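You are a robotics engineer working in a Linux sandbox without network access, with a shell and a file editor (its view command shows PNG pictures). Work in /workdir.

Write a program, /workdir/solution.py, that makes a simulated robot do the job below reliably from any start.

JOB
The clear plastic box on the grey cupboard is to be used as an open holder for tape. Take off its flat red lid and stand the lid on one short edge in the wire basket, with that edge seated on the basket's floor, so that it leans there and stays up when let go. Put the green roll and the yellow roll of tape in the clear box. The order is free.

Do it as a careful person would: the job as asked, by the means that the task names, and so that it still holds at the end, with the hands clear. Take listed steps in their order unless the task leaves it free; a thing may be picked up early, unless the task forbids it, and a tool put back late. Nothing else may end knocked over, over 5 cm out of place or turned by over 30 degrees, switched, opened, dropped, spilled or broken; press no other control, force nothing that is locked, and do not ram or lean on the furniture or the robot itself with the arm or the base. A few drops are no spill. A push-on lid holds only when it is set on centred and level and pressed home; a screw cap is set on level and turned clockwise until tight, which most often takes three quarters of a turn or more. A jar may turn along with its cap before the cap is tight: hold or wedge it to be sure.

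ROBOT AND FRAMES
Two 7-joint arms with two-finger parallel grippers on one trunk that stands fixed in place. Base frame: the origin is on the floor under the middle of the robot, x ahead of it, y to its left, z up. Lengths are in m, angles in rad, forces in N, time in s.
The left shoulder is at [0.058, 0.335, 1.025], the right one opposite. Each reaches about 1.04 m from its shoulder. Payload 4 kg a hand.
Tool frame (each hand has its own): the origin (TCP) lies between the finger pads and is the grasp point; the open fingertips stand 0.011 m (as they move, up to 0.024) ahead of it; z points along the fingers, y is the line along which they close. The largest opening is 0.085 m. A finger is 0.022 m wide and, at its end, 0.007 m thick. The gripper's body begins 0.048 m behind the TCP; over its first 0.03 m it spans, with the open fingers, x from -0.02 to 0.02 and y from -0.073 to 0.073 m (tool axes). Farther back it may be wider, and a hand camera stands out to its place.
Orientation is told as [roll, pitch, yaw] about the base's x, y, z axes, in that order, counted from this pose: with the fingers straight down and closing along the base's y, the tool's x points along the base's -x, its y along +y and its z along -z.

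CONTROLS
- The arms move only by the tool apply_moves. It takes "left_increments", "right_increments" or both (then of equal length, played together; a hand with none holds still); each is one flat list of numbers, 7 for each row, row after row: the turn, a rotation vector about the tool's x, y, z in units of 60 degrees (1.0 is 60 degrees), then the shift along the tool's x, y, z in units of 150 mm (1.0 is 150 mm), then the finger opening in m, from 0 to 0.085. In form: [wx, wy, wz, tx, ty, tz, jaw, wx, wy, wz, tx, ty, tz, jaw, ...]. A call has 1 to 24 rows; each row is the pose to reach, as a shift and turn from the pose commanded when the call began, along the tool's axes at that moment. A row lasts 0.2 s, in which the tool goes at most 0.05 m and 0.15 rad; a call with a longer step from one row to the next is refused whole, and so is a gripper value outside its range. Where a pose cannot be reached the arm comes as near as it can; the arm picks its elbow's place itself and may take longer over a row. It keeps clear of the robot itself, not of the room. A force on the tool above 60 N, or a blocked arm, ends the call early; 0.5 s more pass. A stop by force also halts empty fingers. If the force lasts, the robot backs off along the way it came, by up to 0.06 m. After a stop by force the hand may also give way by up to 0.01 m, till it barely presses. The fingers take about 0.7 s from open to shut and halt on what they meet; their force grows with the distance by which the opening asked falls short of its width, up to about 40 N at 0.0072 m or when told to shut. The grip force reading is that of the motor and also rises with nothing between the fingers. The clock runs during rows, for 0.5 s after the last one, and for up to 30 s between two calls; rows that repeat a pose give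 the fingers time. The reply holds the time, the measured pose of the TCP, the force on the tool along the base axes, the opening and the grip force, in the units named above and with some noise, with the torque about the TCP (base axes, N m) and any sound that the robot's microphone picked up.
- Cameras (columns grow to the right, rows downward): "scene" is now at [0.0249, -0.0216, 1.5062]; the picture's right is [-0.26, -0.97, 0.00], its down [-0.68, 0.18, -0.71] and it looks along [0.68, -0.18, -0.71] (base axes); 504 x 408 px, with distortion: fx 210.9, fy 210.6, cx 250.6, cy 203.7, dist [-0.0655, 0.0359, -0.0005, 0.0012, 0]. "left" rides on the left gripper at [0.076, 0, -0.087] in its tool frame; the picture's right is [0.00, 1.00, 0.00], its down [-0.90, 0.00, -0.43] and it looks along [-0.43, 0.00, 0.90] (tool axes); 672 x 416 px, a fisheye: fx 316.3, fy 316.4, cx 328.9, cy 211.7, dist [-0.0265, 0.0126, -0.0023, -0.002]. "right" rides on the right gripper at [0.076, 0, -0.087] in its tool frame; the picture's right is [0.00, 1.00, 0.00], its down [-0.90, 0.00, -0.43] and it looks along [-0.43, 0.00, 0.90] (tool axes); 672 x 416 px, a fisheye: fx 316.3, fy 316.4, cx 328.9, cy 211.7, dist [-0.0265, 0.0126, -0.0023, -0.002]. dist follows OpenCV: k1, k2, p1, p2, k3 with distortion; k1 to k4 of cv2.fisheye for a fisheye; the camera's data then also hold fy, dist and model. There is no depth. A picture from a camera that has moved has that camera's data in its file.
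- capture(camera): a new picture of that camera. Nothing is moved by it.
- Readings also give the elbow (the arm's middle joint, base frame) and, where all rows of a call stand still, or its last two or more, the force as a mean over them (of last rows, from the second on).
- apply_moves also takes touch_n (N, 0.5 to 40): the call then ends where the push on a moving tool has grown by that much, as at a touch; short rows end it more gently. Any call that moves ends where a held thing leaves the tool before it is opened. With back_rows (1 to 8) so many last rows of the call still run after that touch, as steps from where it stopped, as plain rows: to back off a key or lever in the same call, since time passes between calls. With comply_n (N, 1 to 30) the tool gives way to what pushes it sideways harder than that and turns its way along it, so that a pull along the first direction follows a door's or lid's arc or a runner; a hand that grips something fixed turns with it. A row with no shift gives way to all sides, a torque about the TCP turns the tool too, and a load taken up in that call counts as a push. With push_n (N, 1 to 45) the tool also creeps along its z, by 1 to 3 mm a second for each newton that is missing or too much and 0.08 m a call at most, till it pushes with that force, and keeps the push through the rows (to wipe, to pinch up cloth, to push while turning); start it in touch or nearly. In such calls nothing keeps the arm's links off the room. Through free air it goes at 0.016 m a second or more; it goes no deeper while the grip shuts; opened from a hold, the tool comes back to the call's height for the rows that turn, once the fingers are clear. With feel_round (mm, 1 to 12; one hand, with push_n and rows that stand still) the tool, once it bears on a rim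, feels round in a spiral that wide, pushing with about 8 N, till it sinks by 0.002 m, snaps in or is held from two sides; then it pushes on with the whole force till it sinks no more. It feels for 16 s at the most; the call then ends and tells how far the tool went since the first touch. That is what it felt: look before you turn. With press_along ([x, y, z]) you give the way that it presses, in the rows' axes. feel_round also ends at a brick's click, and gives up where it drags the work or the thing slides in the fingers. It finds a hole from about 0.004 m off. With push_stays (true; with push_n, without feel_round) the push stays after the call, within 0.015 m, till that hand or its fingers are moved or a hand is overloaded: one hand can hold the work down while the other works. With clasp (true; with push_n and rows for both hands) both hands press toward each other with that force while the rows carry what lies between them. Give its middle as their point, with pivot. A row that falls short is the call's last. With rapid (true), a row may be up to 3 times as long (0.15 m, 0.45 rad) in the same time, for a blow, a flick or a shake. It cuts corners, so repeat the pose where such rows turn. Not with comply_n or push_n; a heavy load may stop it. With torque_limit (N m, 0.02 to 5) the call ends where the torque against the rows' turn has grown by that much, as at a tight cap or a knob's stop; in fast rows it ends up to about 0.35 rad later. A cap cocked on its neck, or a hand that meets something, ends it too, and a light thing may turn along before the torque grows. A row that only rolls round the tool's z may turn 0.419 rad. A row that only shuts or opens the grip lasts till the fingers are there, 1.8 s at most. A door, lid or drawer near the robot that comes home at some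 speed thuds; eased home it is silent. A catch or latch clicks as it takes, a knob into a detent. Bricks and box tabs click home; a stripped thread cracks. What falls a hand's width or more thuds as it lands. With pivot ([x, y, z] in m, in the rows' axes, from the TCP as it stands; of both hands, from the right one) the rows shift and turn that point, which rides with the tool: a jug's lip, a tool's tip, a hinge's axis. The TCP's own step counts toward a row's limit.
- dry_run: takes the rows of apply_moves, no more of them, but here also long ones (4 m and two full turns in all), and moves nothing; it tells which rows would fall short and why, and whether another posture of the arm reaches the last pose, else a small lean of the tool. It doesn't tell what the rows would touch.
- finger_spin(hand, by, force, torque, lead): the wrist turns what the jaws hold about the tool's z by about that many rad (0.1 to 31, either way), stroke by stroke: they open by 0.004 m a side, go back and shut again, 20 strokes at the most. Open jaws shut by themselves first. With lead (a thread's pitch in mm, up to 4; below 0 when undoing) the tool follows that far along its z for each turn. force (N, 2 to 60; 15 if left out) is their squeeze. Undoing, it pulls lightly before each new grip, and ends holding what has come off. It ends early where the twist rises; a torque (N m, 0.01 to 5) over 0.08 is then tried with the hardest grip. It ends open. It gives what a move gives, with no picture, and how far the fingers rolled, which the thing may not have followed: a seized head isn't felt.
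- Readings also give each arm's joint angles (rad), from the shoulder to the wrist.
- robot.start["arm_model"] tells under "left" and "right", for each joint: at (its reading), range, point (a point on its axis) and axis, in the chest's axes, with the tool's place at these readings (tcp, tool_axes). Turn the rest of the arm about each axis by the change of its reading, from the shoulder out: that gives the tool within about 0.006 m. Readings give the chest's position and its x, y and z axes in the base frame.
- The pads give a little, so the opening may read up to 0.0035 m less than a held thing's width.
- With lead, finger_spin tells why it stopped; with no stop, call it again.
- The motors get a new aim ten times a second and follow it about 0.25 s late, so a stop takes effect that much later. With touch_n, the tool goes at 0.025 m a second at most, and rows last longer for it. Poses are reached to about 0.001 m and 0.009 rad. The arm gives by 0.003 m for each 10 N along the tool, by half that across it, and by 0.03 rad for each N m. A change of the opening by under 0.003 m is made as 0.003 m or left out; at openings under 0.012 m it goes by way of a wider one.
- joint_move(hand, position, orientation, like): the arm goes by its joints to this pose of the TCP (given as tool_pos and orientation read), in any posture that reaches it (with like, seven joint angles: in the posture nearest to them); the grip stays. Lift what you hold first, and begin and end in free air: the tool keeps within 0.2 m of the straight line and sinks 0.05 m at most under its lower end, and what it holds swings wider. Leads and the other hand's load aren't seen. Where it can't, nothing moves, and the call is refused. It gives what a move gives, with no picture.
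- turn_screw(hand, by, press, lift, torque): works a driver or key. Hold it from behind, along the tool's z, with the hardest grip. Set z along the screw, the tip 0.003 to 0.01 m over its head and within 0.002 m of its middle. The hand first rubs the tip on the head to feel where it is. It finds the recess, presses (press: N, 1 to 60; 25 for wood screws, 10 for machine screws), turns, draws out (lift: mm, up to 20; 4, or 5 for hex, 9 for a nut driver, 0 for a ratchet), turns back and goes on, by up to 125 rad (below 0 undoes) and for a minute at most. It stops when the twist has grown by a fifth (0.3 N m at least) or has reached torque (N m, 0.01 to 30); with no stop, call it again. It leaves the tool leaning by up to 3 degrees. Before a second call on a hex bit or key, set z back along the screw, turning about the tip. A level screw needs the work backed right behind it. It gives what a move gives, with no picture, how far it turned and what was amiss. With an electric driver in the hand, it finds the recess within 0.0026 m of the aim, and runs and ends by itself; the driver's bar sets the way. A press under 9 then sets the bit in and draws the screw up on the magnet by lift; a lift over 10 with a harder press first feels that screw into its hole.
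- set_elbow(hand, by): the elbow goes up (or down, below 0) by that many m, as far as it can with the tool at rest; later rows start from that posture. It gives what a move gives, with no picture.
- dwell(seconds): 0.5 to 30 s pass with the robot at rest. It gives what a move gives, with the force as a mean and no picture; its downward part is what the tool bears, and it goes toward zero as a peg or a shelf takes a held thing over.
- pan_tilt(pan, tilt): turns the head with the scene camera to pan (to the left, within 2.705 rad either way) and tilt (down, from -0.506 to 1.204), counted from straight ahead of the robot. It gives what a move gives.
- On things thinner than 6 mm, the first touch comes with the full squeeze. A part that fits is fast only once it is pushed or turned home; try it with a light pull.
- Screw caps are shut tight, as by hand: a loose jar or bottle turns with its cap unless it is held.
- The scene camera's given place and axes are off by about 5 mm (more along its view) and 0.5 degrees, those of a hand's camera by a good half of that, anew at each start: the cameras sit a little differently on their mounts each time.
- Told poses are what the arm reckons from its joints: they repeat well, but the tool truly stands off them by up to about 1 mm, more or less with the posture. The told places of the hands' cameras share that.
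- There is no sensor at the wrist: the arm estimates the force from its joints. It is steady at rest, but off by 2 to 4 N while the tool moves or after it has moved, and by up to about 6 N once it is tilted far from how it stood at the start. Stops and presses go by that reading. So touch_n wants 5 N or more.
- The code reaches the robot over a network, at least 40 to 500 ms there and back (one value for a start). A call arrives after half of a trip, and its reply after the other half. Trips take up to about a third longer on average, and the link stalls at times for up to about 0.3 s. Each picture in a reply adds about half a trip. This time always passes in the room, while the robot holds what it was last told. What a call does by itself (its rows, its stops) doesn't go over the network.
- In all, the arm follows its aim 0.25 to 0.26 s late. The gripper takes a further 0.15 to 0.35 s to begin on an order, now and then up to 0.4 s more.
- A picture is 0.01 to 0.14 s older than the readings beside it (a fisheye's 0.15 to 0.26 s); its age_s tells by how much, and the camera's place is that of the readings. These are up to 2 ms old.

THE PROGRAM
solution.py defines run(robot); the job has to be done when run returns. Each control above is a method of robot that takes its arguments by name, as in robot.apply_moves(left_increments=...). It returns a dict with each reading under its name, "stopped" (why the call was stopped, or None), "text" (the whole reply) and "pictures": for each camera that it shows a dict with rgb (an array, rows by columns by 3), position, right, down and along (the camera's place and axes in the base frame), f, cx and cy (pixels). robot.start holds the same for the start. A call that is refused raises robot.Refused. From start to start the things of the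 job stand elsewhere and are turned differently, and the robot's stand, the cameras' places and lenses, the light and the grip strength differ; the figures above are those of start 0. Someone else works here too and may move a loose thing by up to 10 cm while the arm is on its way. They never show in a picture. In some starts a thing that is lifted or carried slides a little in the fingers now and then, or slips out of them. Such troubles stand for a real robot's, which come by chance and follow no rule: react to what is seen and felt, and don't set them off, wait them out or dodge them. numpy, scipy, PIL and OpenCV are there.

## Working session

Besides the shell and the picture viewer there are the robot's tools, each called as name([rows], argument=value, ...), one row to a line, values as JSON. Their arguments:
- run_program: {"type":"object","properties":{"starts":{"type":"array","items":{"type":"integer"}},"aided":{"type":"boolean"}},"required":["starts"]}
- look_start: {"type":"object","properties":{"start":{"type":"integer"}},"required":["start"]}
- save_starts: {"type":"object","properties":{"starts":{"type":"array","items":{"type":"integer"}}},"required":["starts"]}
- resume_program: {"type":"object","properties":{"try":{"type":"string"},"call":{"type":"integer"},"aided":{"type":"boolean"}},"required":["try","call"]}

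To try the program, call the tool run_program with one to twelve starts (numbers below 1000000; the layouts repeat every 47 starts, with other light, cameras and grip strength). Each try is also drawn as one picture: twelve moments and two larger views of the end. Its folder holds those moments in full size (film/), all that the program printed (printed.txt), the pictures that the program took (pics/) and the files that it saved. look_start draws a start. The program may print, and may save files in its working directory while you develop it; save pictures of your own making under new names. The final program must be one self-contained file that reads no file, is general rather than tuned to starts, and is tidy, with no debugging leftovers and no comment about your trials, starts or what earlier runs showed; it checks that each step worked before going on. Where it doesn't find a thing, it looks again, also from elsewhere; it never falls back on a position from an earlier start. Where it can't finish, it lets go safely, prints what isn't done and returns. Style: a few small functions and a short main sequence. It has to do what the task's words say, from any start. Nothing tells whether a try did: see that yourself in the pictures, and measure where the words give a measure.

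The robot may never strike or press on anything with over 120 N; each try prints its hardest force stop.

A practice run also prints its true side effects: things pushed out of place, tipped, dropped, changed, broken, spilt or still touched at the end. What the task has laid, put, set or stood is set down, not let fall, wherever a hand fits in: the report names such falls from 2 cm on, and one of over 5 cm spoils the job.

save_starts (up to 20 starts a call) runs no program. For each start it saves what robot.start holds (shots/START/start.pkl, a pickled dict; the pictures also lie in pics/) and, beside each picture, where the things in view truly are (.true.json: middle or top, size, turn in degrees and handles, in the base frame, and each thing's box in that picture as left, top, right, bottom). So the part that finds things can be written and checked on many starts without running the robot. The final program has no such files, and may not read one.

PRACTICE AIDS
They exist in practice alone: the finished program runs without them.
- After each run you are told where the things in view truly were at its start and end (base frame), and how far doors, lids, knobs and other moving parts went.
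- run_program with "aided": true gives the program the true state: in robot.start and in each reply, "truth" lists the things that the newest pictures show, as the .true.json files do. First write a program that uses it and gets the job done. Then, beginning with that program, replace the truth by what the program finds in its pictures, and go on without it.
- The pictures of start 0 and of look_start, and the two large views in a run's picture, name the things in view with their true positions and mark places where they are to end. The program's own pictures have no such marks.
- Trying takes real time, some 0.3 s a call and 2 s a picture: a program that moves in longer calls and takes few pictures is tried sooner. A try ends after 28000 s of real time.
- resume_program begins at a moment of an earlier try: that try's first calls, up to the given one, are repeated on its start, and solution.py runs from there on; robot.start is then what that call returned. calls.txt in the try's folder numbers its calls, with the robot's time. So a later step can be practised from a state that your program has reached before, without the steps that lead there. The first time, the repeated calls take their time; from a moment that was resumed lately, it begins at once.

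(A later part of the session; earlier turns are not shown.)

```bash
cd /workdir && ls -la . src dev && wc -l src/*.py && cat dev/build.sh && cat src/a_base.py src/b_vision.py
```

```text
.:
total 9784
drwxr-xr-x  9 agent agent    4096 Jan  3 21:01 .
drwxr-xr-x 22 root  root     4096 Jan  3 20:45 ..
drwxr-xr-x  2 agent agent    4096 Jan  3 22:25 __pycache__
drwxr-xr-x  2 agent agent    4096 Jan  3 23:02 dev
-rw-r--r--  1 agent agent     575 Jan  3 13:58 ls_true.py
-rw-r--r--  1 agent agent 1065836 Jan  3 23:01 m.png
drwxr-xr-x  2 agent agent    4096 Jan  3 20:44 pics
drwxr-xr-x 53 agent agent    4096 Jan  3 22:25 runs
-rw-r--r--  1 agent agent 3327547 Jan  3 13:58 sheet0.png
-rw-r--r--  1 agent agent 3044392 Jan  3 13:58 sheet12.png
-rw-r--r--  1 agent agent 2474465 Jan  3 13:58 sheet24.png
drwxr-xr-x 36 agent agent    4096 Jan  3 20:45 shots
-rw-r--r--  1 agent agent   51851 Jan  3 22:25 solution.py
drwxr-xr-x  2 agent agent    4096 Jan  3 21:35 src
drwxr-xr-x  3 agent agent    4096 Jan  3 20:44 start0

dev:
total 256
drwxr-xr-x 2 agent agent 4096 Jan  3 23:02 .
drwxr-xr-x 9 agent agent 4096 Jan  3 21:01 ..
-rwxr-xr-x 1 agent agent  201 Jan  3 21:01 build.sh
-rw-r--r-- 1 agent agent 2337 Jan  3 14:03 cam.py
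-rwxr-xr-x 1 agent agent  224 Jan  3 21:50 cases.sh
-rw-r--r-- 1 agent agent  512 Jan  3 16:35 data.py
-rw-r--r-- 1 agent agent 1110 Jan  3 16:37 draw.py
-rw-r--r-- 1 agent agent 5051 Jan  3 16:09 dyn.py
-rw-r--r-- 1 agent agent  917 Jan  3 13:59 e1.py
-rw-r--r-- 1 agent agent  817 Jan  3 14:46 e10.py
-rw-r--r-- 1 agent agent  866 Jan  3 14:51 e11.py
-rw-r--r-- 1 agent agent  945 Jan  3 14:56 e12.py
-rw-r--r-- 1 agent agent 1888 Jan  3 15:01 e13.py
-rw-r--r-- 1 agent agent 1845 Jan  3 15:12 e14.py
-rw-r--r-- 1 agent agent 1697 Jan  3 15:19 e15.py
-rw-r--r-- 1 agent agent 1761 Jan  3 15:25 e16.py
-rw-r--r-- 1 agent agent 1580 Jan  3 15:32 e17.py
-rw-r--r-- 1 agent agent 1324 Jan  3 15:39 e18.py
-rw-r--r-- 1 agent agent 1409 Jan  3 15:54 e19.py
-rw-r--r-- 1 agent agent 1007 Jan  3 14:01 e2.py
-rw-r--r-- 1 agent agent  499 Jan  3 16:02 e20.py
-rw-r--r-- 1 agent agent  995 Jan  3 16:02 e21.py
-rw-r--r-- 1 agent agent 2061 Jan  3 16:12 e22.py
-rw-r--r-- 1 agent agent 1089 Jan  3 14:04 e3.py
-rw-r--r-- 1 agent agent 1093 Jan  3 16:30 e30.py
-rw-r--r-- 1 agent agent  606 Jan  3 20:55 e31.py
-rw-r--r-- 1 agent agent  814 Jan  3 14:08 e4.py
-rw-r--r-- 1 agent agent 1248 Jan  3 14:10 e5.py
-rw-r--r-- 1 agent agent  757 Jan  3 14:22 e6.py
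-rw-r--r-- 1 agent agent 1988 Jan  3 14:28 e7.py
-rw-r--r-- 1 agent agent 1147 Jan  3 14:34 e8.py
-rw-r--r-- 1 agent agent  816 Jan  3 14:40 e9.py
-rw-r--r-- 1 agent agent  359 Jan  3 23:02 ed.py
-rw-r--r-- 1 agent agent 1153 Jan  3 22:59 env.py
-rw-r--r-- 1 agent agent 2947 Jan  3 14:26 fit.py
-rw-r--r-- 1 agent agent 2821 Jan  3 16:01 fit2.py
-rw-r--r-- 1 agent agent 1645 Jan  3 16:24 grid2.py
-rw-r--r-- 1 agent agent 1180 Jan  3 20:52 layouts.py
-rw-r--r-- 1 agent agent 6174 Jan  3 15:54 lib0.py
-rw-r--r-- 1 agent agent  539 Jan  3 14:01 mont.py
-rw-r--r-- 1 agent agent  186 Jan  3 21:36 mounts.py
-rw-r--r-- 1 agent agent 1008 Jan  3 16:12 path.py
-rw-r--r-- 1 agent agent 1428 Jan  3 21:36 paths2.py
-rwxr-xr-x 1 agent agent  182 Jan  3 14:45 pr.sh
-rw-r--r-- 1 agent agent 1147 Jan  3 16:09 srch.py
-rw-r--r-- 1 agent agent 1437 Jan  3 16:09 srch2.py
-rw-r--r-- 1 agent agent  750 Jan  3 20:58 t1.py
-rw-r--r-- 1 agent agent 2079 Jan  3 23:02 t2.py
-rw-r--r-- 1 agent agent  836 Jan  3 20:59 t3.py
-rw-r--r-- 1 agent agent 2877 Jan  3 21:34 t4.py
-rw-r--r-- 1 agent agent 2446 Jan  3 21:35 t5.py
-rw-r--r-- 1 agent agent  617 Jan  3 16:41 t_bk.py
-rw-r--r-- 1 agent agent 1303 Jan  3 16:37 t_cal.py
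-rw-r--r-- 1 agent agent 1359 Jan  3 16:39 t_model.py
-rw-r--r-- 1 agent agent 1496 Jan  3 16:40 t_pad.py
-rwxr-xr-x 1 agent agent  127 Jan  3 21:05 tr.sh
-rw-r--r-- 1 agent agent 5399 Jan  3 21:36 ways.py
-rw-r--r-- 1 agent agent 3819 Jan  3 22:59 wrap.py
-rw-r--r-- 1 agent agent 1944 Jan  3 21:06 x1.py
-rw-r--r-- 1 agent agent  523 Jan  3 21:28 x2.py
-rw-r--r-- 1 agent agent 3012 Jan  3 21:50 x3.py

src:
total 76
drwxr-xr-x 2 agent agent  4096 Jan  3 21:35 .
drwxr-xr-x 9 agent agent  4096 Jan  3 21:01 ..
-rw-r--r-- 1 agent agent  2699 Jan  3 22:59 a_base.py
-rw-r--r-- 1 agent agent 11596 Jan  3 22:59 b_vision.py
-rw-r--r-- 1 agent agent  7204 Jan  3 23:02 c_arm.py
-rw-r--r-- 1 agent agent  5671 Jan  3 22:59 d_robot.py
-rw-r--r-- 1 agent agent  7047 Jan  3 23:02 e_look.py
-rw-r--r-- 1 agent agent  6058 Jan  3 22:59 f_rolls.py
-rw-r--r-- 1 agent agent 15844 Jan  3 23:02 g_lid.py
-rw-r--r-- 1 agent agent  2639 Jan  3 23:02 h_main.py
   93 src/a_base.py
  217 src/b_vision.py
  141 src/c_arm.py
  114 src/d_robot.py
  136 src/e_look.py
  107 src/f_rolls.py
  276 src/g_lid.py
   64 src/h_main.py
 1148 total
#!/bin/bash
cd /workdir
if [ "$1" = final ]; then cat src/*.py | grep -v '#D$' > solution.py; else cat src/*.py dev/wrap.py "$@" > solution.py; fi
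python -m py_compile solution.py && wc -l solution.py
"""Takes the lid off the clear box, stands it in the wire basket and puts both rolls of tape in the box.

Poses are 4x4 matrices in the base frame; lengths are in m and angles in degrees unless named otherwise.
"""
from itertools import product

import cv2
import numpy as np
from numpy.linalg import inv, norm
from scipy.ndimage import gaussian_filter, map_coordinates, uniform_filter, uniform_filter1d
from scipy.optimize import least_squares, minimize
from scipy.spatial import ConvexHull
from scipy.spatial.transform import Rotation

TOP = 0.80  # height of the cupboard's top
HANDS = ("left", "right")
OTHER = {"left": "right", "right": "left"}
ROLLS = ("green", "yellow")
OPEN = 0.085


class Failed(Exception):
    """A step did not work."""


def require(condition, trouble):
    if not condition:
        raise Failed(trouble)


def cheapest(plans, lack):
    """The plan with the least cost, without that cost, which is its first item."""
    best = min(plans, key=lambda plan: plan[0], default=None)
    require(best is not None, lack)
    return best[1:]


# ---------------------------------------------------------------- poses

def pose(place=(0, 0, 0), axes=np.eye(3)):
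    matrix = np.eye(4)
    matrix[:3, :3], matrix[:3, 3] = axes, place
    return matrix


def shift(x=0.0, y=0.0, z=0.0):
    return pose((x, y, z))


def turn(axes, *angles):
    """Successive turns about the named axes of the moving frame."""
    return pose(axes=Rotation.from_euler(axes.upper(), angles if axes[1:] else angles[0], degrees=True).as_matrix())


def nudge(step):
    """Six numbers, a shift and a rotation vector in rad, as a pose."""
    return pose(step[:3], Rotation.from_rotvec(step[3:]).as_matrix())


def difference(start, end):
    """The six numbers that lead from one pose to another, in the axes of the first."""
    step = inv(start) @ end
    return np.concatenate([step[..., :3, 3], Rotation.from_matrix(step[..., :3, :3]).as_rotvec()], axis=-1)


def near(first, second, distance, angle=180):
    step = difference(first, second)
    return norm(step[:3]) <= distance and np.degrees(norm(step[3:])) <= angle


def apply(matrix, points):
    return np.asarray(points) @ matrix[:3, :3].T + matrix[:3, 3]


def heading(vector):
    return np.degrees(np.arctan2(vector[1], vector[0]))


def flat(place, yaw=0.0):
    """A level pose on the cupboard's top."""
    return shift(place[0], place[1], TOP) @ turn("z", yaw)


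def aim(yaw, pitch, roll=0.0):
    """Tool axes with the fingers along that heading, pitched down, and the camera on top for no roll."""
    return turn("zyz", yaw, 90 + pitch, 180 + roll)


HALF_TURN = turn("z", 180)
FLIP = turn("x", 180)
BACK = shift(z=-0.06)


# ---------------------------------------------------------------- pictures

def rounded(half_x, half_y, radius, z):
    angle = np.radians(np.concatenate([np.linspace(a + 0.01, a + 89.99, 8) for a in (0, 90, 180, 270)]))
    ring = np.column_stack([np.cos(angle), np.sin(angle)])
    return np.column_stack([np.sign(ring) * [half_x - radius, half_y - radius] + radius * ring, np.full(32, z)])


# The lid's frame: origin in the middle of its top face, x along its length, z out of that face.
LID = [np.vstack([rounded(0.085 - bevel, 0.049 - bevel, 0.03 - bevel, z)
                  for bevel, z in ((0.0044, 0), (0.0013, -0.0013), (0, -0.0047), (0, -0.017))])]
LID += [np.array(list(product((end * 0.083, end * 0.085), (-0.0245, 0.0245), (-0.006, -0.0265)))) for end in (-1, 1)]
LID_ON_BOX = shift(z=0.068)
ROLL = [np.vstack([rounded(0.031, 0.031, 0.031, 0), rounded(0.031, 0.031, 0.031, 0.019)])]
COLOURS = {"red": (lambda r, g, b: r - np.maximum(g, b) - np.maximum(g - b, 0), 0.1),
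           "green": (lambda r, g, b: g - np.maximum(r, b), 0.11),
           "yellow": (lambda r, g, b: np.minimum(r, g) - b, 0.17)}


class Picture:
    """A picture with its camera (x to the right, y down, z along the view) and balls around what blocks its view."""

    def __init__(self, data, screens=np.zeros((0, 4))):
        self.screens = screens
        rgb = cv2.GaussianBlur(np.asarray(data["rgb"], np.float32), (0, 0), 0.6)
        cast = np.median(rgb[np.ptp(rgb, axis=2) < 0.3 * rgb.max(axis=2) - 8], axis=0)
        self.rgb = rgb * (cast.mean() / cast)
        self.grey = np.log(self.rgb.mean(axis=2) + 10)
        self.pose = pose(data["position"], np.column_stack([data["right"], data["down"], data["along"]]))
        self.focal, self.centre = np.array([data["f"], data["fy"]]), np.array([data["cx"], data["cy"]])
        self.dist, self.fisheye = np.array(data["dist"], float), data["model"] == "fisheye"

    def bend(self, angle):
        """Distance from the picture's centre, in focal lengths, of a ray at that angle to the view."""
        if self.fisheye:
            return angle * np.polyval([*self.dist[::-1], 1], angle ** 2)
        radius = np.tan(np.minimum(angle, 1.2))
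        return radius * np.polyval([*self.dist[[4, 1, 0]], 1], radius ** 2)

    def pixels(self, points):
        local = apply(inv(self.pose), points)
        radius = norm(local[..., :2], axis=-1, keepdims=True) + 1e-9
        angle = np.minimum(np.arctan2(radius, local[..., 2:]), 1.5)
        return local[..., :2] / radius * self.bend(angle) * self.focal + self.centre

    def rays(self, pixels):
        offset = (np.asarray(pixels, float) - self.centre) / self.focal
        radius, table = norm(offset, axis=-1, keepdims=True) + 1e-9, np.linspace(0, 1.3, 400)
        angle = np.interp(radius, self.bend(table), table)
        return np.concatenate([offset / radius * np.sin(angle), np.cos(angle)], axis=-1) @ self.pose[:3, :3].T

    def on_level(self, pixels, z):
        rays, eye = self.rays(pixels), self.pose[:3, 3]
        return eye + rays * (z - eye[2]) / np.minimum(rays[..., 2:], -1e-3)

    def sample(self, image, points):
        pixels = self.pixels(points)
        return map_coordinates(image, [pixels[..., 1], pixels[..., 0]], order=1, mode="nearest")

    def mask(self, colour):
        measure, level = COLOURS[colour]
        return measure(*self.rgb.transpose(2, 0, 1)) > level * (self.rgb.sum(axis=2) + 30)

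    def outlines(self, colour):
        """The outer borders, in pixels, of the patches of that colour, taken where it is half as strong."""
        mask, strength = self.mask(colour).astype(np.float32), COLOURS[colour][0](*self.rgb.transpose(2, 0, 1))
        near = np.ones((7, 7))
        excess = strength - (cv2.dilate(strength, near) + cv2.erode(strength, near)) / 2
        excess += 300 * (cv2.erode(mask, near[2:, 2:]) + cv2.dilate(mask, near[2:, 2:]) - 1)
        inside = (cv2.resize(excess, None, fx=3, fy=3) > 0).astype(np.uint8)
        borders = cv2.findContours(inside, cv2.RETR_EXTERNAL, cv2.CHAIN_APPROX_NONE)[0]
        return [(border[::4, 0] - 1) / 3 for border in borders if cv2.contourArea(border) > 300]

    def uncovered(self, pixels):
        """The pixels that are neither at the picture's edge nor at something that blocks the view."""
        to, rays = self.screens[:, :3] - self.pose[:3, 3], self.rays(pixels)
        covered = (norm(np.cross(rays[:, None], to), axis=2) < self.screens[:, 3] + 0.005) & (rays @ to.T > 0.05)
        return pixels[~covered.any(axis=1) & inside(((0, 0), self.grey.shape[::-1]), pixels, -3)]


def pad_edges():
    """Points on the edges of the open finger pads (tool frame), and a small step to the brighter side of each."""
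    edges = [((10.2, 44, -23), (10.2, 44, 8), (0, 0.5, 0)), ((-11.4, 42.6, -22), (-11.4, 42.6, 7), (-1, 0, 0)),
             ((-8, 42.6, 11.3), (8, 42.6, 11.3), (0, 0, 1)), ((10.2, 45, -25.8), (10.2, 49, -25.8), (0, 0, 0.6)),
             ((10.2, 49.4, -23), (10.2, 49.4, -3), (0, -0.5, 0))]
    lines = [(np.linspace(a, b, 8) * side, np.tile(step, (8, 1)) * side)
             for a, b, step in edges for side in ([1, 1, 1], [1, -1, 1])]
    return [np.vstack(part) / 1000 for part in zip(*lines)]


def mount_error(picture, tool):
    """How a hand's camera truly sits, from where it shows the open fingers: a correction in its own axes."""
    points, steps = pad_edges()
    sides = apply(inv(picture.pose) @ tool, np.array([points + steps, points - steps]))
    spread = np.array([0.002, 0.002, 0.004, 0.002, 0.002, 0.005])

    def cost(errors, grey):
        seen = np.array([apply(picture.pose @ inv(nudge(error * spread)), sides) for error in errors])
        bright, dark = picture.sample(grey, seen).transpose(1, 0, 2)
        return 0.1 * (np.array(errors) ** 2).sum(axis=1) - np.tanh(3 * (bright - dark)).sum(axis=1)

    grid = np.array([[*place, 0, 0, 0] for place in product(np.arange(-3.6, 3.7, 0.45), repeat=3)])
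    best = grid[cost(grid, gaussian_filter(picture.grey, 1.2)).argmin()]
    best = minimize(lambda error: cost([error], picture.grey)[0], best, method="Nelder-Mead",
                    options={"initial_simplex": best + 0.3 * np.eye(7, 6)}).x
    return nudge(best * spread)


def fit_outline(views, parts, guess, spread):
    """Moves a body of convex parts onto its outlines in (picture, pixels) views.

    spread tells how far each of its six coordinates may be off. Returns the pose and the share of the outline
    that fits it.
    """
    planes = []
    for picture, pixels in views:
        eye, to = picture.pose[:3, 3], guess[:3, 3] - picture.pose[:3, 3]
        facing = inv(pose(eye) @ aim(heading(to), -np.degrees(np.arcsin(to[2] / norm(to)))))
        rays = picture.rays(picture.uncovered(pixels)) @ facing[:3, :3].T
        if len(rays) > 0.3 * len(pixels):
            planes.append((facing, rays[:, :2] / np.maximum(rays[:, 2:], 0.05), 1 / picture.focal[0] + 3e-4 / norm(to)))
    if not planes:
        return guess, 0

    def gaps(step):
        found = []
        for facing, border, blur in planes:
            corners = [apply(facing @ guess @ nudge(step * spread), part) for part in parts]
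            hulls = [ConvexHull(c[:, :2] / np.maximum(c[:, 2:], 0.01)).equations for c in corners]
            found.append(np.min([(border @ h[:, :2].T + h[:, 2]).max(axis=1) for h in hulls], axis=0) / blur + 0.3)
        return np.concatenate(found)

    step = np.zeros(6)
    for scale in (15, 4, 1.2):
        step = least_squares(lambda s: np.r_[scale * np.arctan(gaps(s) / scale), 2 * s], step, max_nfev=25,
                             x_scale="jac", ftol=1e-4).x
    return guess @ nudge(step * spread), np.mean(np.abs(gaps(step)) < 1.2)


def grid(frame, xs, ys):
    return apply(frame, np.stack([*np.meshgrid(xs, ys), np.zeros((len(ys), len(xs)))], axis=-1))


def greyish(picture):
    """Where the picture is neither coloured nor black."""
    coloured = np.ptp(picture.rgb, axis=2) > 0.35 * picture.rgb.max(axis=2) + 5
    black = uniform_filter(picture.grey, 3) < np.median(picture.grey) - 0.9
    return cv2.dilate((coloured | black).astype(np.uint8), np.ones((5, 5))) == 0


def fit_rim(pictures, guess):
    """Finds the open box within 12 cm of a guess by its faintly brighter rim. Returns its pose and the match."""
    steps, edges = np.arange(-220, 221) / 1000, 0
    points = grid(guess @ shift(z=0.06), steps, steps)
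    for picture in pictures:
        slope = np.array(np.gradient(gaussian_filter(picture.sample(picture.grey, points), 1)))
        slope *= picture.sample(1.0 * greyish(picture), points) / np.hypot(norm(slope, axis=0), 0.006)
        edges -= (np.gradient(slope[0], axis=0) + np.gradient(slope[1], axis=1)) / len(pictures)

    def match(yaw):
        rim = apply(turn("z", yaw), rounded(81, 45, 27, 0))[:, :2] + 100
        shape = cv2.fillConvexPoly(np.zeros((201, 201)), np.round(16 * rim).astype(int), 1 / 460, shift=4)
        score = cv2.filter2D(edges, -1, shape)[100:-100, 100:-100]
        row, column = np.unravel_index(score.argmax(), score.shape)
        return score.max(), yaw, steps[100 + column], steps[100 + row]

    score, yaw, x, y = max(map(match, np.arange(-40, 41)))
    return guess @ shift(x, y) @ turn("z", yaw), score


def fine_pattern(picture):
    """1 where the picture shows fine grey detail, such as wires."""
    detail, grey = gaussian_filter(np.abs(picture.grey - gaussian_filter(picture.grey, 1.5)), 1.0), greyish(picture)
    return 1.0 * (grey & (detail > 0.004 + 1.8 * np.median(detail[grey])))


def basket_guess(picture, room):
    """The place on the cupboard that looks most like wire mesh."""
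    points = grid(room @ shift(z=0.02), np.arange(-0.34, 0.42, 0.002), np.arange(-0.21, 0.24, 0.002))
    mesh = picture.sample(fine_pattern(picture), points) * ~inside(CLEANER, apply(inv(room), points), 0.02)
    mesh = gaussian_filter(uniform_filter(mesh, 35, mode="constant"), 5)
    return points[np.unravel_index(mesh.argmax(), mesh.shape)]


def fit_basket(picture, place):
    """Finds the basket within 3 cm of a place by its rim, handle and mesh. Returns its pose and the match."""
    steps, pattern = np.arange(-100, 101) / 1000, fine_pattern(picture)

    def at(image, dx=0, dy=0):
        return image[70 + dy:131 + dy, 70 + dx:131 + dx]

    def wires(image, axis, length):
        ridge = image - (np.roll(image, 3, axis) + np.roll(image, -3, axis)) / 2
        return uniform_filter1d(np.clip(ridge, -0.15, 0.15), length, 1 - axis)

    def match(yaw):
        floor, rim, bar = (grid(flat(place, yaw) @ shift(z=z), steps, steps) for z in (0.006, 0.031, 0.0585))
        grey, mesh = picture.sample(picture.grey, rim), picture.sample(pattern, rim) * picture.sample(pattern, floor)
        sides, ends, handle = wires(grey, 0, 115), wires(grey, 1, 67), wires(picture.sample(picture.grey, bar), 1, 57)
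        score = 1.5 * (at(sides, dy=35) + at(sides, dy=-35)) + at(ends, 59) + at(ends, -59) + at(handle)
        score += at(3 * uniform_filter(np.abs(ends), (5, 117)) + 1.5 * uniform_filter(mesh, (73, 121)))
        row, column = np.unravel_index(score.argmax(), score.shape)
        return score.max(), yaw, steps[70 + column], steps[70 + row]

    rough = max(map(match, np.arange(0, 180, 3)))[1]
    score, yaw, x, y = max(map(match, rough + np.arange(-3, 3.1, 0.5)))
    return flat(place, yaw) @ shift(x, y), score


def inside(block, points, margin=0.0):
    low, high = np.array(block)
    return ((points > low - margin) & (points < high + margin)).all(axis=-1)


CLEANER = ((0.27, -0.085, 0), (0.63, 0.105, 0.15))
```

```bash
cd /workdir && cat src/c_arm.py src/d_robot.py
```

```text
# ---------------------------------------------------------------- what the arms reach and what they would touch

SHOULDER = {"left": np.array([0.06, 0.33, 1.025]), "right": np.array([0.06, -0.33, 1.025])}
SENSE = {"left": np.array([-1, 1, 1, 1, 1, 1, 1]), "right": np.array([1, 1, -1, 1, -1, 1, -1])}
LIMITS = np.array([3.054, 2.199, 3.054, 2.53, 3.054, 2.042, 3.054])
LINKS = (0.4208, 0.3143, 0.3095)
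REACH = 0.727
CAMERA = shift(0.076, 0, -0.087) @ turn("yz", -25.57, 90)

# Upright blocks in each thing's frame: middle x and y, half sizes, bottom, top, corner radius, wall thickness.
# What must not be brushed is drawn larger than it is.
BLOCKS = {"room": [(0.1425, 0.0175, 0.4875, 0.2225, -0.8, -0.005, 0, 1),  # cupboard
                   (0, -0.72, 2, 0.5, -0.8, 2, 0, 1),  # wall
                   (0.445, 0.01, 0.185, 0.105, 0, 0.15, 0, 1),  # cleaner
                   (0.255, -0.2, 0.03, 0.025, 0, 0.21, 0, 1),  # its plug
                   (0.275, -0.14, 0.025, 0.06, 0, 0.07, 0, 1)],  # its cord
          "box": [(0, 0, 0.081, 0.045, 0.05, 0.061, 0.028, 0.008), (0, 0, 0.076, 0.04, 0, 0.05, 0.024, 0.003)],
          "lid": [(0, 0, 0.091, 0.055, -0.023, 0.006, 0.036, 1), (0, 0, 0.091, 0.031, -0.034, 0, 0, 1)],
          "basket": [(0, 0, 0.062, 0.039, 0, 0.033, 0, 1), (0, 0, 0.003, 0.038, 0, 0.061, 0, 1)],
          "green": [(0, 0, 0.031, 0.031, 0, 0.019, 0.031, 1)],
          "yellow": [(0, 0, 0.031, 0.031, 0, 0.019, 0.031, 1)]}


def joint_pair(swing, bend):
    return Rotation.from_euler("ZY", np.column_stack([swing, bend])).as_matrix()


def forward(hand, joints):
    """The tool's poses at these sets of joint angles."""
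    q, tools = (joints * SENSE[hand]).T, np.array([pose(SHOULDER[hand])] * len(joints))
    for swing, bend, length in zip([*q[:6:2], q[6] + np.pi], [*q[1::2], 0 * q[6]], [*LINKS, 0]):
        tools[:, :3, :3] = tools[:, :3, :3] @ joint_pair(swing, bend)
        tools = tools @ shift(z=length)
    return tools


def to_wrist(hand, tools):
    return tools[..., :3, 3] - LINKS[2] * tools[..., :3, 2] - SHOULDER[hand]


def inverse(hand, tools, swivel=0.2, flip=1):
    """Joint angles for these poses, with the elbow swung outward by swivel (rad) and the wrist bent either way."""
    def angles(axes, vectors, sign=1):
        x, y, z = np.einsum("nij,ni->jn", axes, vectors)
        return np.arctan2(sign * y, sign * x), sign * np.arctan2(np.hypot(x, y), z)

    axes, reach, q = np.array([np.eye(3)] * len(tools)), to_wrist(hand, tools), []
    span = norm(reach, axis=1, keepdims=True)
    along = (LINKS[0] ** 2 - LINKS[1] ** 2 + span ** 2) / (2 * span)
    outward = joint_pair(*angles(axes, reach)) @ [-np.cos(swivel), -SENSE[hand][0] * np.sin(swivel), 0]
    elbow = along * reach / span + np.sqrt(np.maximum(LINKS[0] ** 2 - along ** 2, 1e-4)) * outward
    for link, sign in ((elbow, 1), (reach - elbow, 1), (tools[:, :3, 2], flip)):
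        q += angles(axes, link, sign)
        axes = axes @ joint_pair(*q[-2:])
    return np.column_stack([*q, angles(axes, -tools[:, :3, 0])[0]]) * SENSE[hand]


def reaches(hand, tools):
    bends = np.abs(inverse(hand, tools)[:, 1::2])
    return (norm(to_wrist(hand, tools), axis=1) < REACH) & (bends < LIMITS[1::2] - 0.1).all(axis=1)


def strain(hand, tools):
    """A cost that grows as poses stretch the arm or bend its joints far."""
    bends = np.abs(inverse(hand, tools)[:, 1::2]) - LIMITS[1::2]
    return 10 * np.maximum(norm(to_wrist(hand, tools), axis=1) - 0.68, 0) + 2 * np.maximum(bends + 0.6, 0).sum(axis=1)


def path(poses, step=0.045, angle=0.14):
    """Poses along straight lines through the given ones, no farther apart than a row may go."""
    found = []
    for start, end in zip(poses, poses[1:]):
        way = difference(start, end)
        count = int(max(norm(way[:3]) / step, norm(way[3:]) / min(angle, 12 * step))) + 1
        found += [start @ nudge(way * (i + 1) / count) for i in range(count)]
    return np.array(found)


def posture(hand, poses, now):
    """Joint angles for the first pose that leave the joints the most room on the way through the others."""
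    tools, rated = path([poses[0], *poses]), []
    for swivel, flip in product((0.2, 0.55, -0.15, 0.9), (1, -1)):
        q = np.unwrap(inverse(hand, tools, swivel, flip), axis=0)
        spare = min((LIMITS - np.abs(q)).min(), 0.45)
        rated.append((0.3 * abs(swivel - 0.2) + 0.04 * np.abs(q[0] - now).max() - spare, q[0]))
    return min(rated, key=lambda pair: pair[0])[1]


def tip(jaw):
    """How far the fingertips stand ahead of the TCP at that opening."""
    return np.sqrt(0.0575 ** 2 - (jaw / 2 - 0.0056) ** 2) - 0.033


def hand_balls(jaw):
    """The hand as balls (x, y, z, radius) in the tool's frame."""
    half, end = jaw / 2, tip(jaw)
    finger = [(0.0075, half + 0.0035, end - 0.0035, 0.0035), (0.005, half + 0.0065, end - 0.02, 0.0065),
              (0.003, half + 0.011, end - 0.036, 0.011), (0.006, half + 0.018, end - 0.05, 0.014),
              (0.004, half / 2 + 0.036, end - 0.07, 0.014), (0.002, 0.051 + jaw / 10, -0.066 - jaw / 5, 0.012)]
    body = [(0, 0, z, 0.04) for z in (-0.1, -0.13)] + [(0, 0, z, 0.047) for z in (-0.18, -0.22, -0.26, -0.31)]
    body += [(0.08, 0, -0.102, 0.024), (0.058, 0.025, -0.17, 0.027), (0.058, -0.025, -0.17, 0.027),
             (-0.044, 0, -0.115, 0.017)]
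    return np.vstack([np.array(finger) * [x, y, 1, 1] for x in (-1, 1) for y in (-1, 1)] + [body])


def placed(balls, where):
    return np.c_[apply(where, balls[:, :3]), balls[:, 3]]


def beyond(*gaps):
    """Signed distance to a block from the signed distances to its faces."""
    return norm(np.maximum(gaps, 0), axis=0) + np.minimum(np.max(gaps, axis=0), 0)


def clearance(tools, balls, scene, *ignored):
    """For each pose, the least distance between balls that ride with it and the things of the scene."""
    least = np.ones(len(tools))
    for name in scene.keys() - ignored:
        x, y, z = (inv(scene[name]) @ tools @ np.c_[balls[:, :3], np.ones(len(balls))].T).transpose(1, 0, 2)[:3]
        for mid_x, mid_y, half_x, half_y, low, high, radius, wall in BLOCKS[name]:
            side = beyond(np.abs(x - mid_x) - half_x + radius, np.abs(y - mid_y) - half_y + radius) - radius
            gap = beyond(np.maximum(side, -side - wall), np.maximum(low - z, z - high))
            least = np.minimum(least, (gap - balls[:, 3]).min(axis=1))
    return least


def between_hands(tools, jaw, other, other_jaw):
    """For each pose of one hand, its least distance from the other hand."""
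    own, others = hand_balls(jaw), hand_balls(other_jaw)
    centres = np.array([apply(inv(other) @ tool, own[:, :3]) for tool in tools])
    return (norm(centres[:, :, None] - others[:, :3], axis=-1) - own[:, 3:] - others[:, 3]).min(axis=(1, 2))


def lifted(hand, tool, height, balls=hand_balls(OPEN)):
    """The pose raised until the balls are over that height, and drawn back into the arm's reach."""
    tool = shift(z=max(0, height - (apply(tool, balls[:, :3])[:, 2] - balls[:, 3]).min())) @ tool
    reach = to_wrist(hand, tool)
    allowed = np.sqrt(REACH ** 2 - reach[2] ** 2) - 0.001
    return shift(*reach[:2] * min(0, allowed / norm(reach[:2]) - 1)) @ tool


# ---------------------------------------------------------------- the robot

OVER_ALL = TOP + 0.23


class Arms:
    """The robot's controls in terms of poses, with the latest readings."""

    def __init__(self, robot):
        self.robot, self.readings = robot, robot.start
        self.jaw = dict.fromkeys(HANDS, OPEN)
        self.mount = {hand: mount_error(Picture(robot.start["pictures"][hand]), self.tool(hand)) for hand in HANDS}

    def call(self, control, **arguments):
        try:
            self.readings = getattr(self.robot, control)(**arguments)
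        except self.robot.Refused as refusal:
            raise Failed(f"{control} was refused: {refusal}") from None

    def tool(self, hand):
        axes = Rotation.from_euler("xyz", self.readings[f"{hand}_orientation"]).as_matrix() * [-1, 1, -1]
        return pose(self.readings[f"{hand}_tool_pos"], axes)

    def joints(self, hand):
        return np.array(self.readings[f"{hand}_joint angles"])

    def width(self, hand):
        return self.readings[f"{hand}_grip_width"]

    def picture(self, camera, *screens):
        self.call("dwell", seconds=0.5)
        hands = [placed(hand_balls(self.width(hand)), self.tool(hand)) for hand in HANDS]
        picture = Picture(self.robot.capture(camera=camera)["pictures"][camera], np.vstack([*hands, *screens]))
        picture.pose = picture.pose @ self.mount.get(camera, np.eye(4))
        return picture

    def rows(self, hand, poses):
        steps = [difference(self.tool(hand), target) for target in poses]
        rows = [[*step[3:] / np.radians(60), *step[:3] / 0.15, self.jaw[hand]] for step in steps]
        return {f"{hand}_increments": np.ravel(rows).tolist()}

    def grip(self, hand, *openings):
        """Drives the fingers to each opening in turn and tells where they halted."""
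        for self.jaw[hand] in openings:
            self.call("apply_moves", **self.rows(hand, [self.tool(hand)] * 2))
        return self.width(hand)

    def feel(self, hand, *targets, step=0.045, **limits):
        """Goes through the poses on straight lines and tells whether something stopped the hand."""
        poses = path([self.tool(hand), *targets], step)
        for first in range(0, len(poses), 20):
            self.call("apply_moves", **self.rows(hand, poses[first:first + 20]), **limits)
            if self.readings["stopped"]:
                return True
        return False

    def move(self, hand, *targets, **options):
        if self.feel(hand, *targets, **options) or not near(self.tool(hand), targets[-1], 0.008, 4):
            raise Failed(f"the {hand} hand did not get there: {self.readings['stopped'] or 'out of reach'}")

    def swing(self, hand, target, like):
        angles = Rotation.from_matrix(target[:3, :3] * [-1, 1, -1]).as_euler("xyz")
        self.call("joint_move", hand=hand, position=target[:3, 3].tolist(), orientation=angles.tolist(),
                  like=like.tolist())

    def rise(self, hand):
        high = lifted(hand, self.tool(hand), OVER_ALL)
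        if not near(high, self.tool(hand), 0.005):
            self.move(hand, high)

    def travel(self, hand, scene, target, *later):
        """Takes an empty hand over all things to a pose, in a posture that also suits the later poses."""
        high = lifted(hand, target, OVER_ALL)
        self.rise(hand)
        like = posture(hand, [high, target, *later], self.joints(hand))
        swept = forward(hand, np.linspace(self.joints(hand), like, 30))
        if clearance(swept, hand_balls(OPEN), scene).min() < 0.015 or np.abs(like - self.joints(hand)).max() > 3.2:
            self.rest(hand, scene)
            self.swing(hand, lifted(hand, pose(self.tool(hand)[:3, 3], high[:3, :3]), OVER_ALL + 0.06), like)
        self.swing(hand, high, like)
        self.move(hand, target)

    def carry(self, hand, scene, load, *targets):
        """Takes a held thing, given as balls in the tool's frame, to the poses by the lowest free way."""
        balls = np.vstack([hand_balls(0.02), load])
        for height in np.arange(TOP + 0.03, OVER_ALL + 0.01, 0.02):
            way = [lifted(hand, tool, height, balls) for tool in (self.tool(hand), targets[0])]
            if clearance(path(way, 0.02), balls, scene).min() > 0.015:
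                break
        self.move(hand, way[0], step=0.025)
        if "in reach" not in self.robot.dry_run(**self.rows(hand, path(way, 0.2, 0.3)))["text"]:
            self.swing(hand, lifted(hand, way[1], OVER_ALL, balls), posture(hand, [way[1], *targets], self.joints(hand)))
        self.move(hand, way[1], targets[0], step=0.025)

    def rest(self, hand, scene):
        """Parks an arm high up and beside the work."""
        bearing = heading(scene["room"][:3, 3] - SHOULDER[hand]) + (42 if hand == "left" else -18)
        joints = np.array([np.radians(bearing), 0.25, 0, 1.3, 0, 1.25, 0]) * SENSE[hand]
        if np.abs(joints - self.joints(hand)).max() > 0.3:
            self.rise(hand)
            self.swing(hand, forward(hand, joints[None])[0], joints)

    def let_go(self, hand):
        """Lowers what a hand holds until it rests, opens the fingers and draws them clear."""
        if self.jaw[hand] == 0 and self.width(hand) > 0.002:
            self.feel(hand, shift(z=TOP - self.tool(hand)[2, 3]) @ self.tool(hand), step=0.005, touch_n=7)
        if self.jaw[hand] < OPEN:
            self.grip(hand, min(max(self.width(hand), 0.015) + 0.015, OPEN))
        if self.tool(hand)[2, 3] < OVER_ALL - 0.05:
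            self.feel(hand, self.tool(hand) @ BACK, step=0.005, touch_n=15)
        self.feel(hand, lifted(hand, self.tool(hand), OVER_ALL), step=0.02)
        self.grip(hand, OPEN)
```

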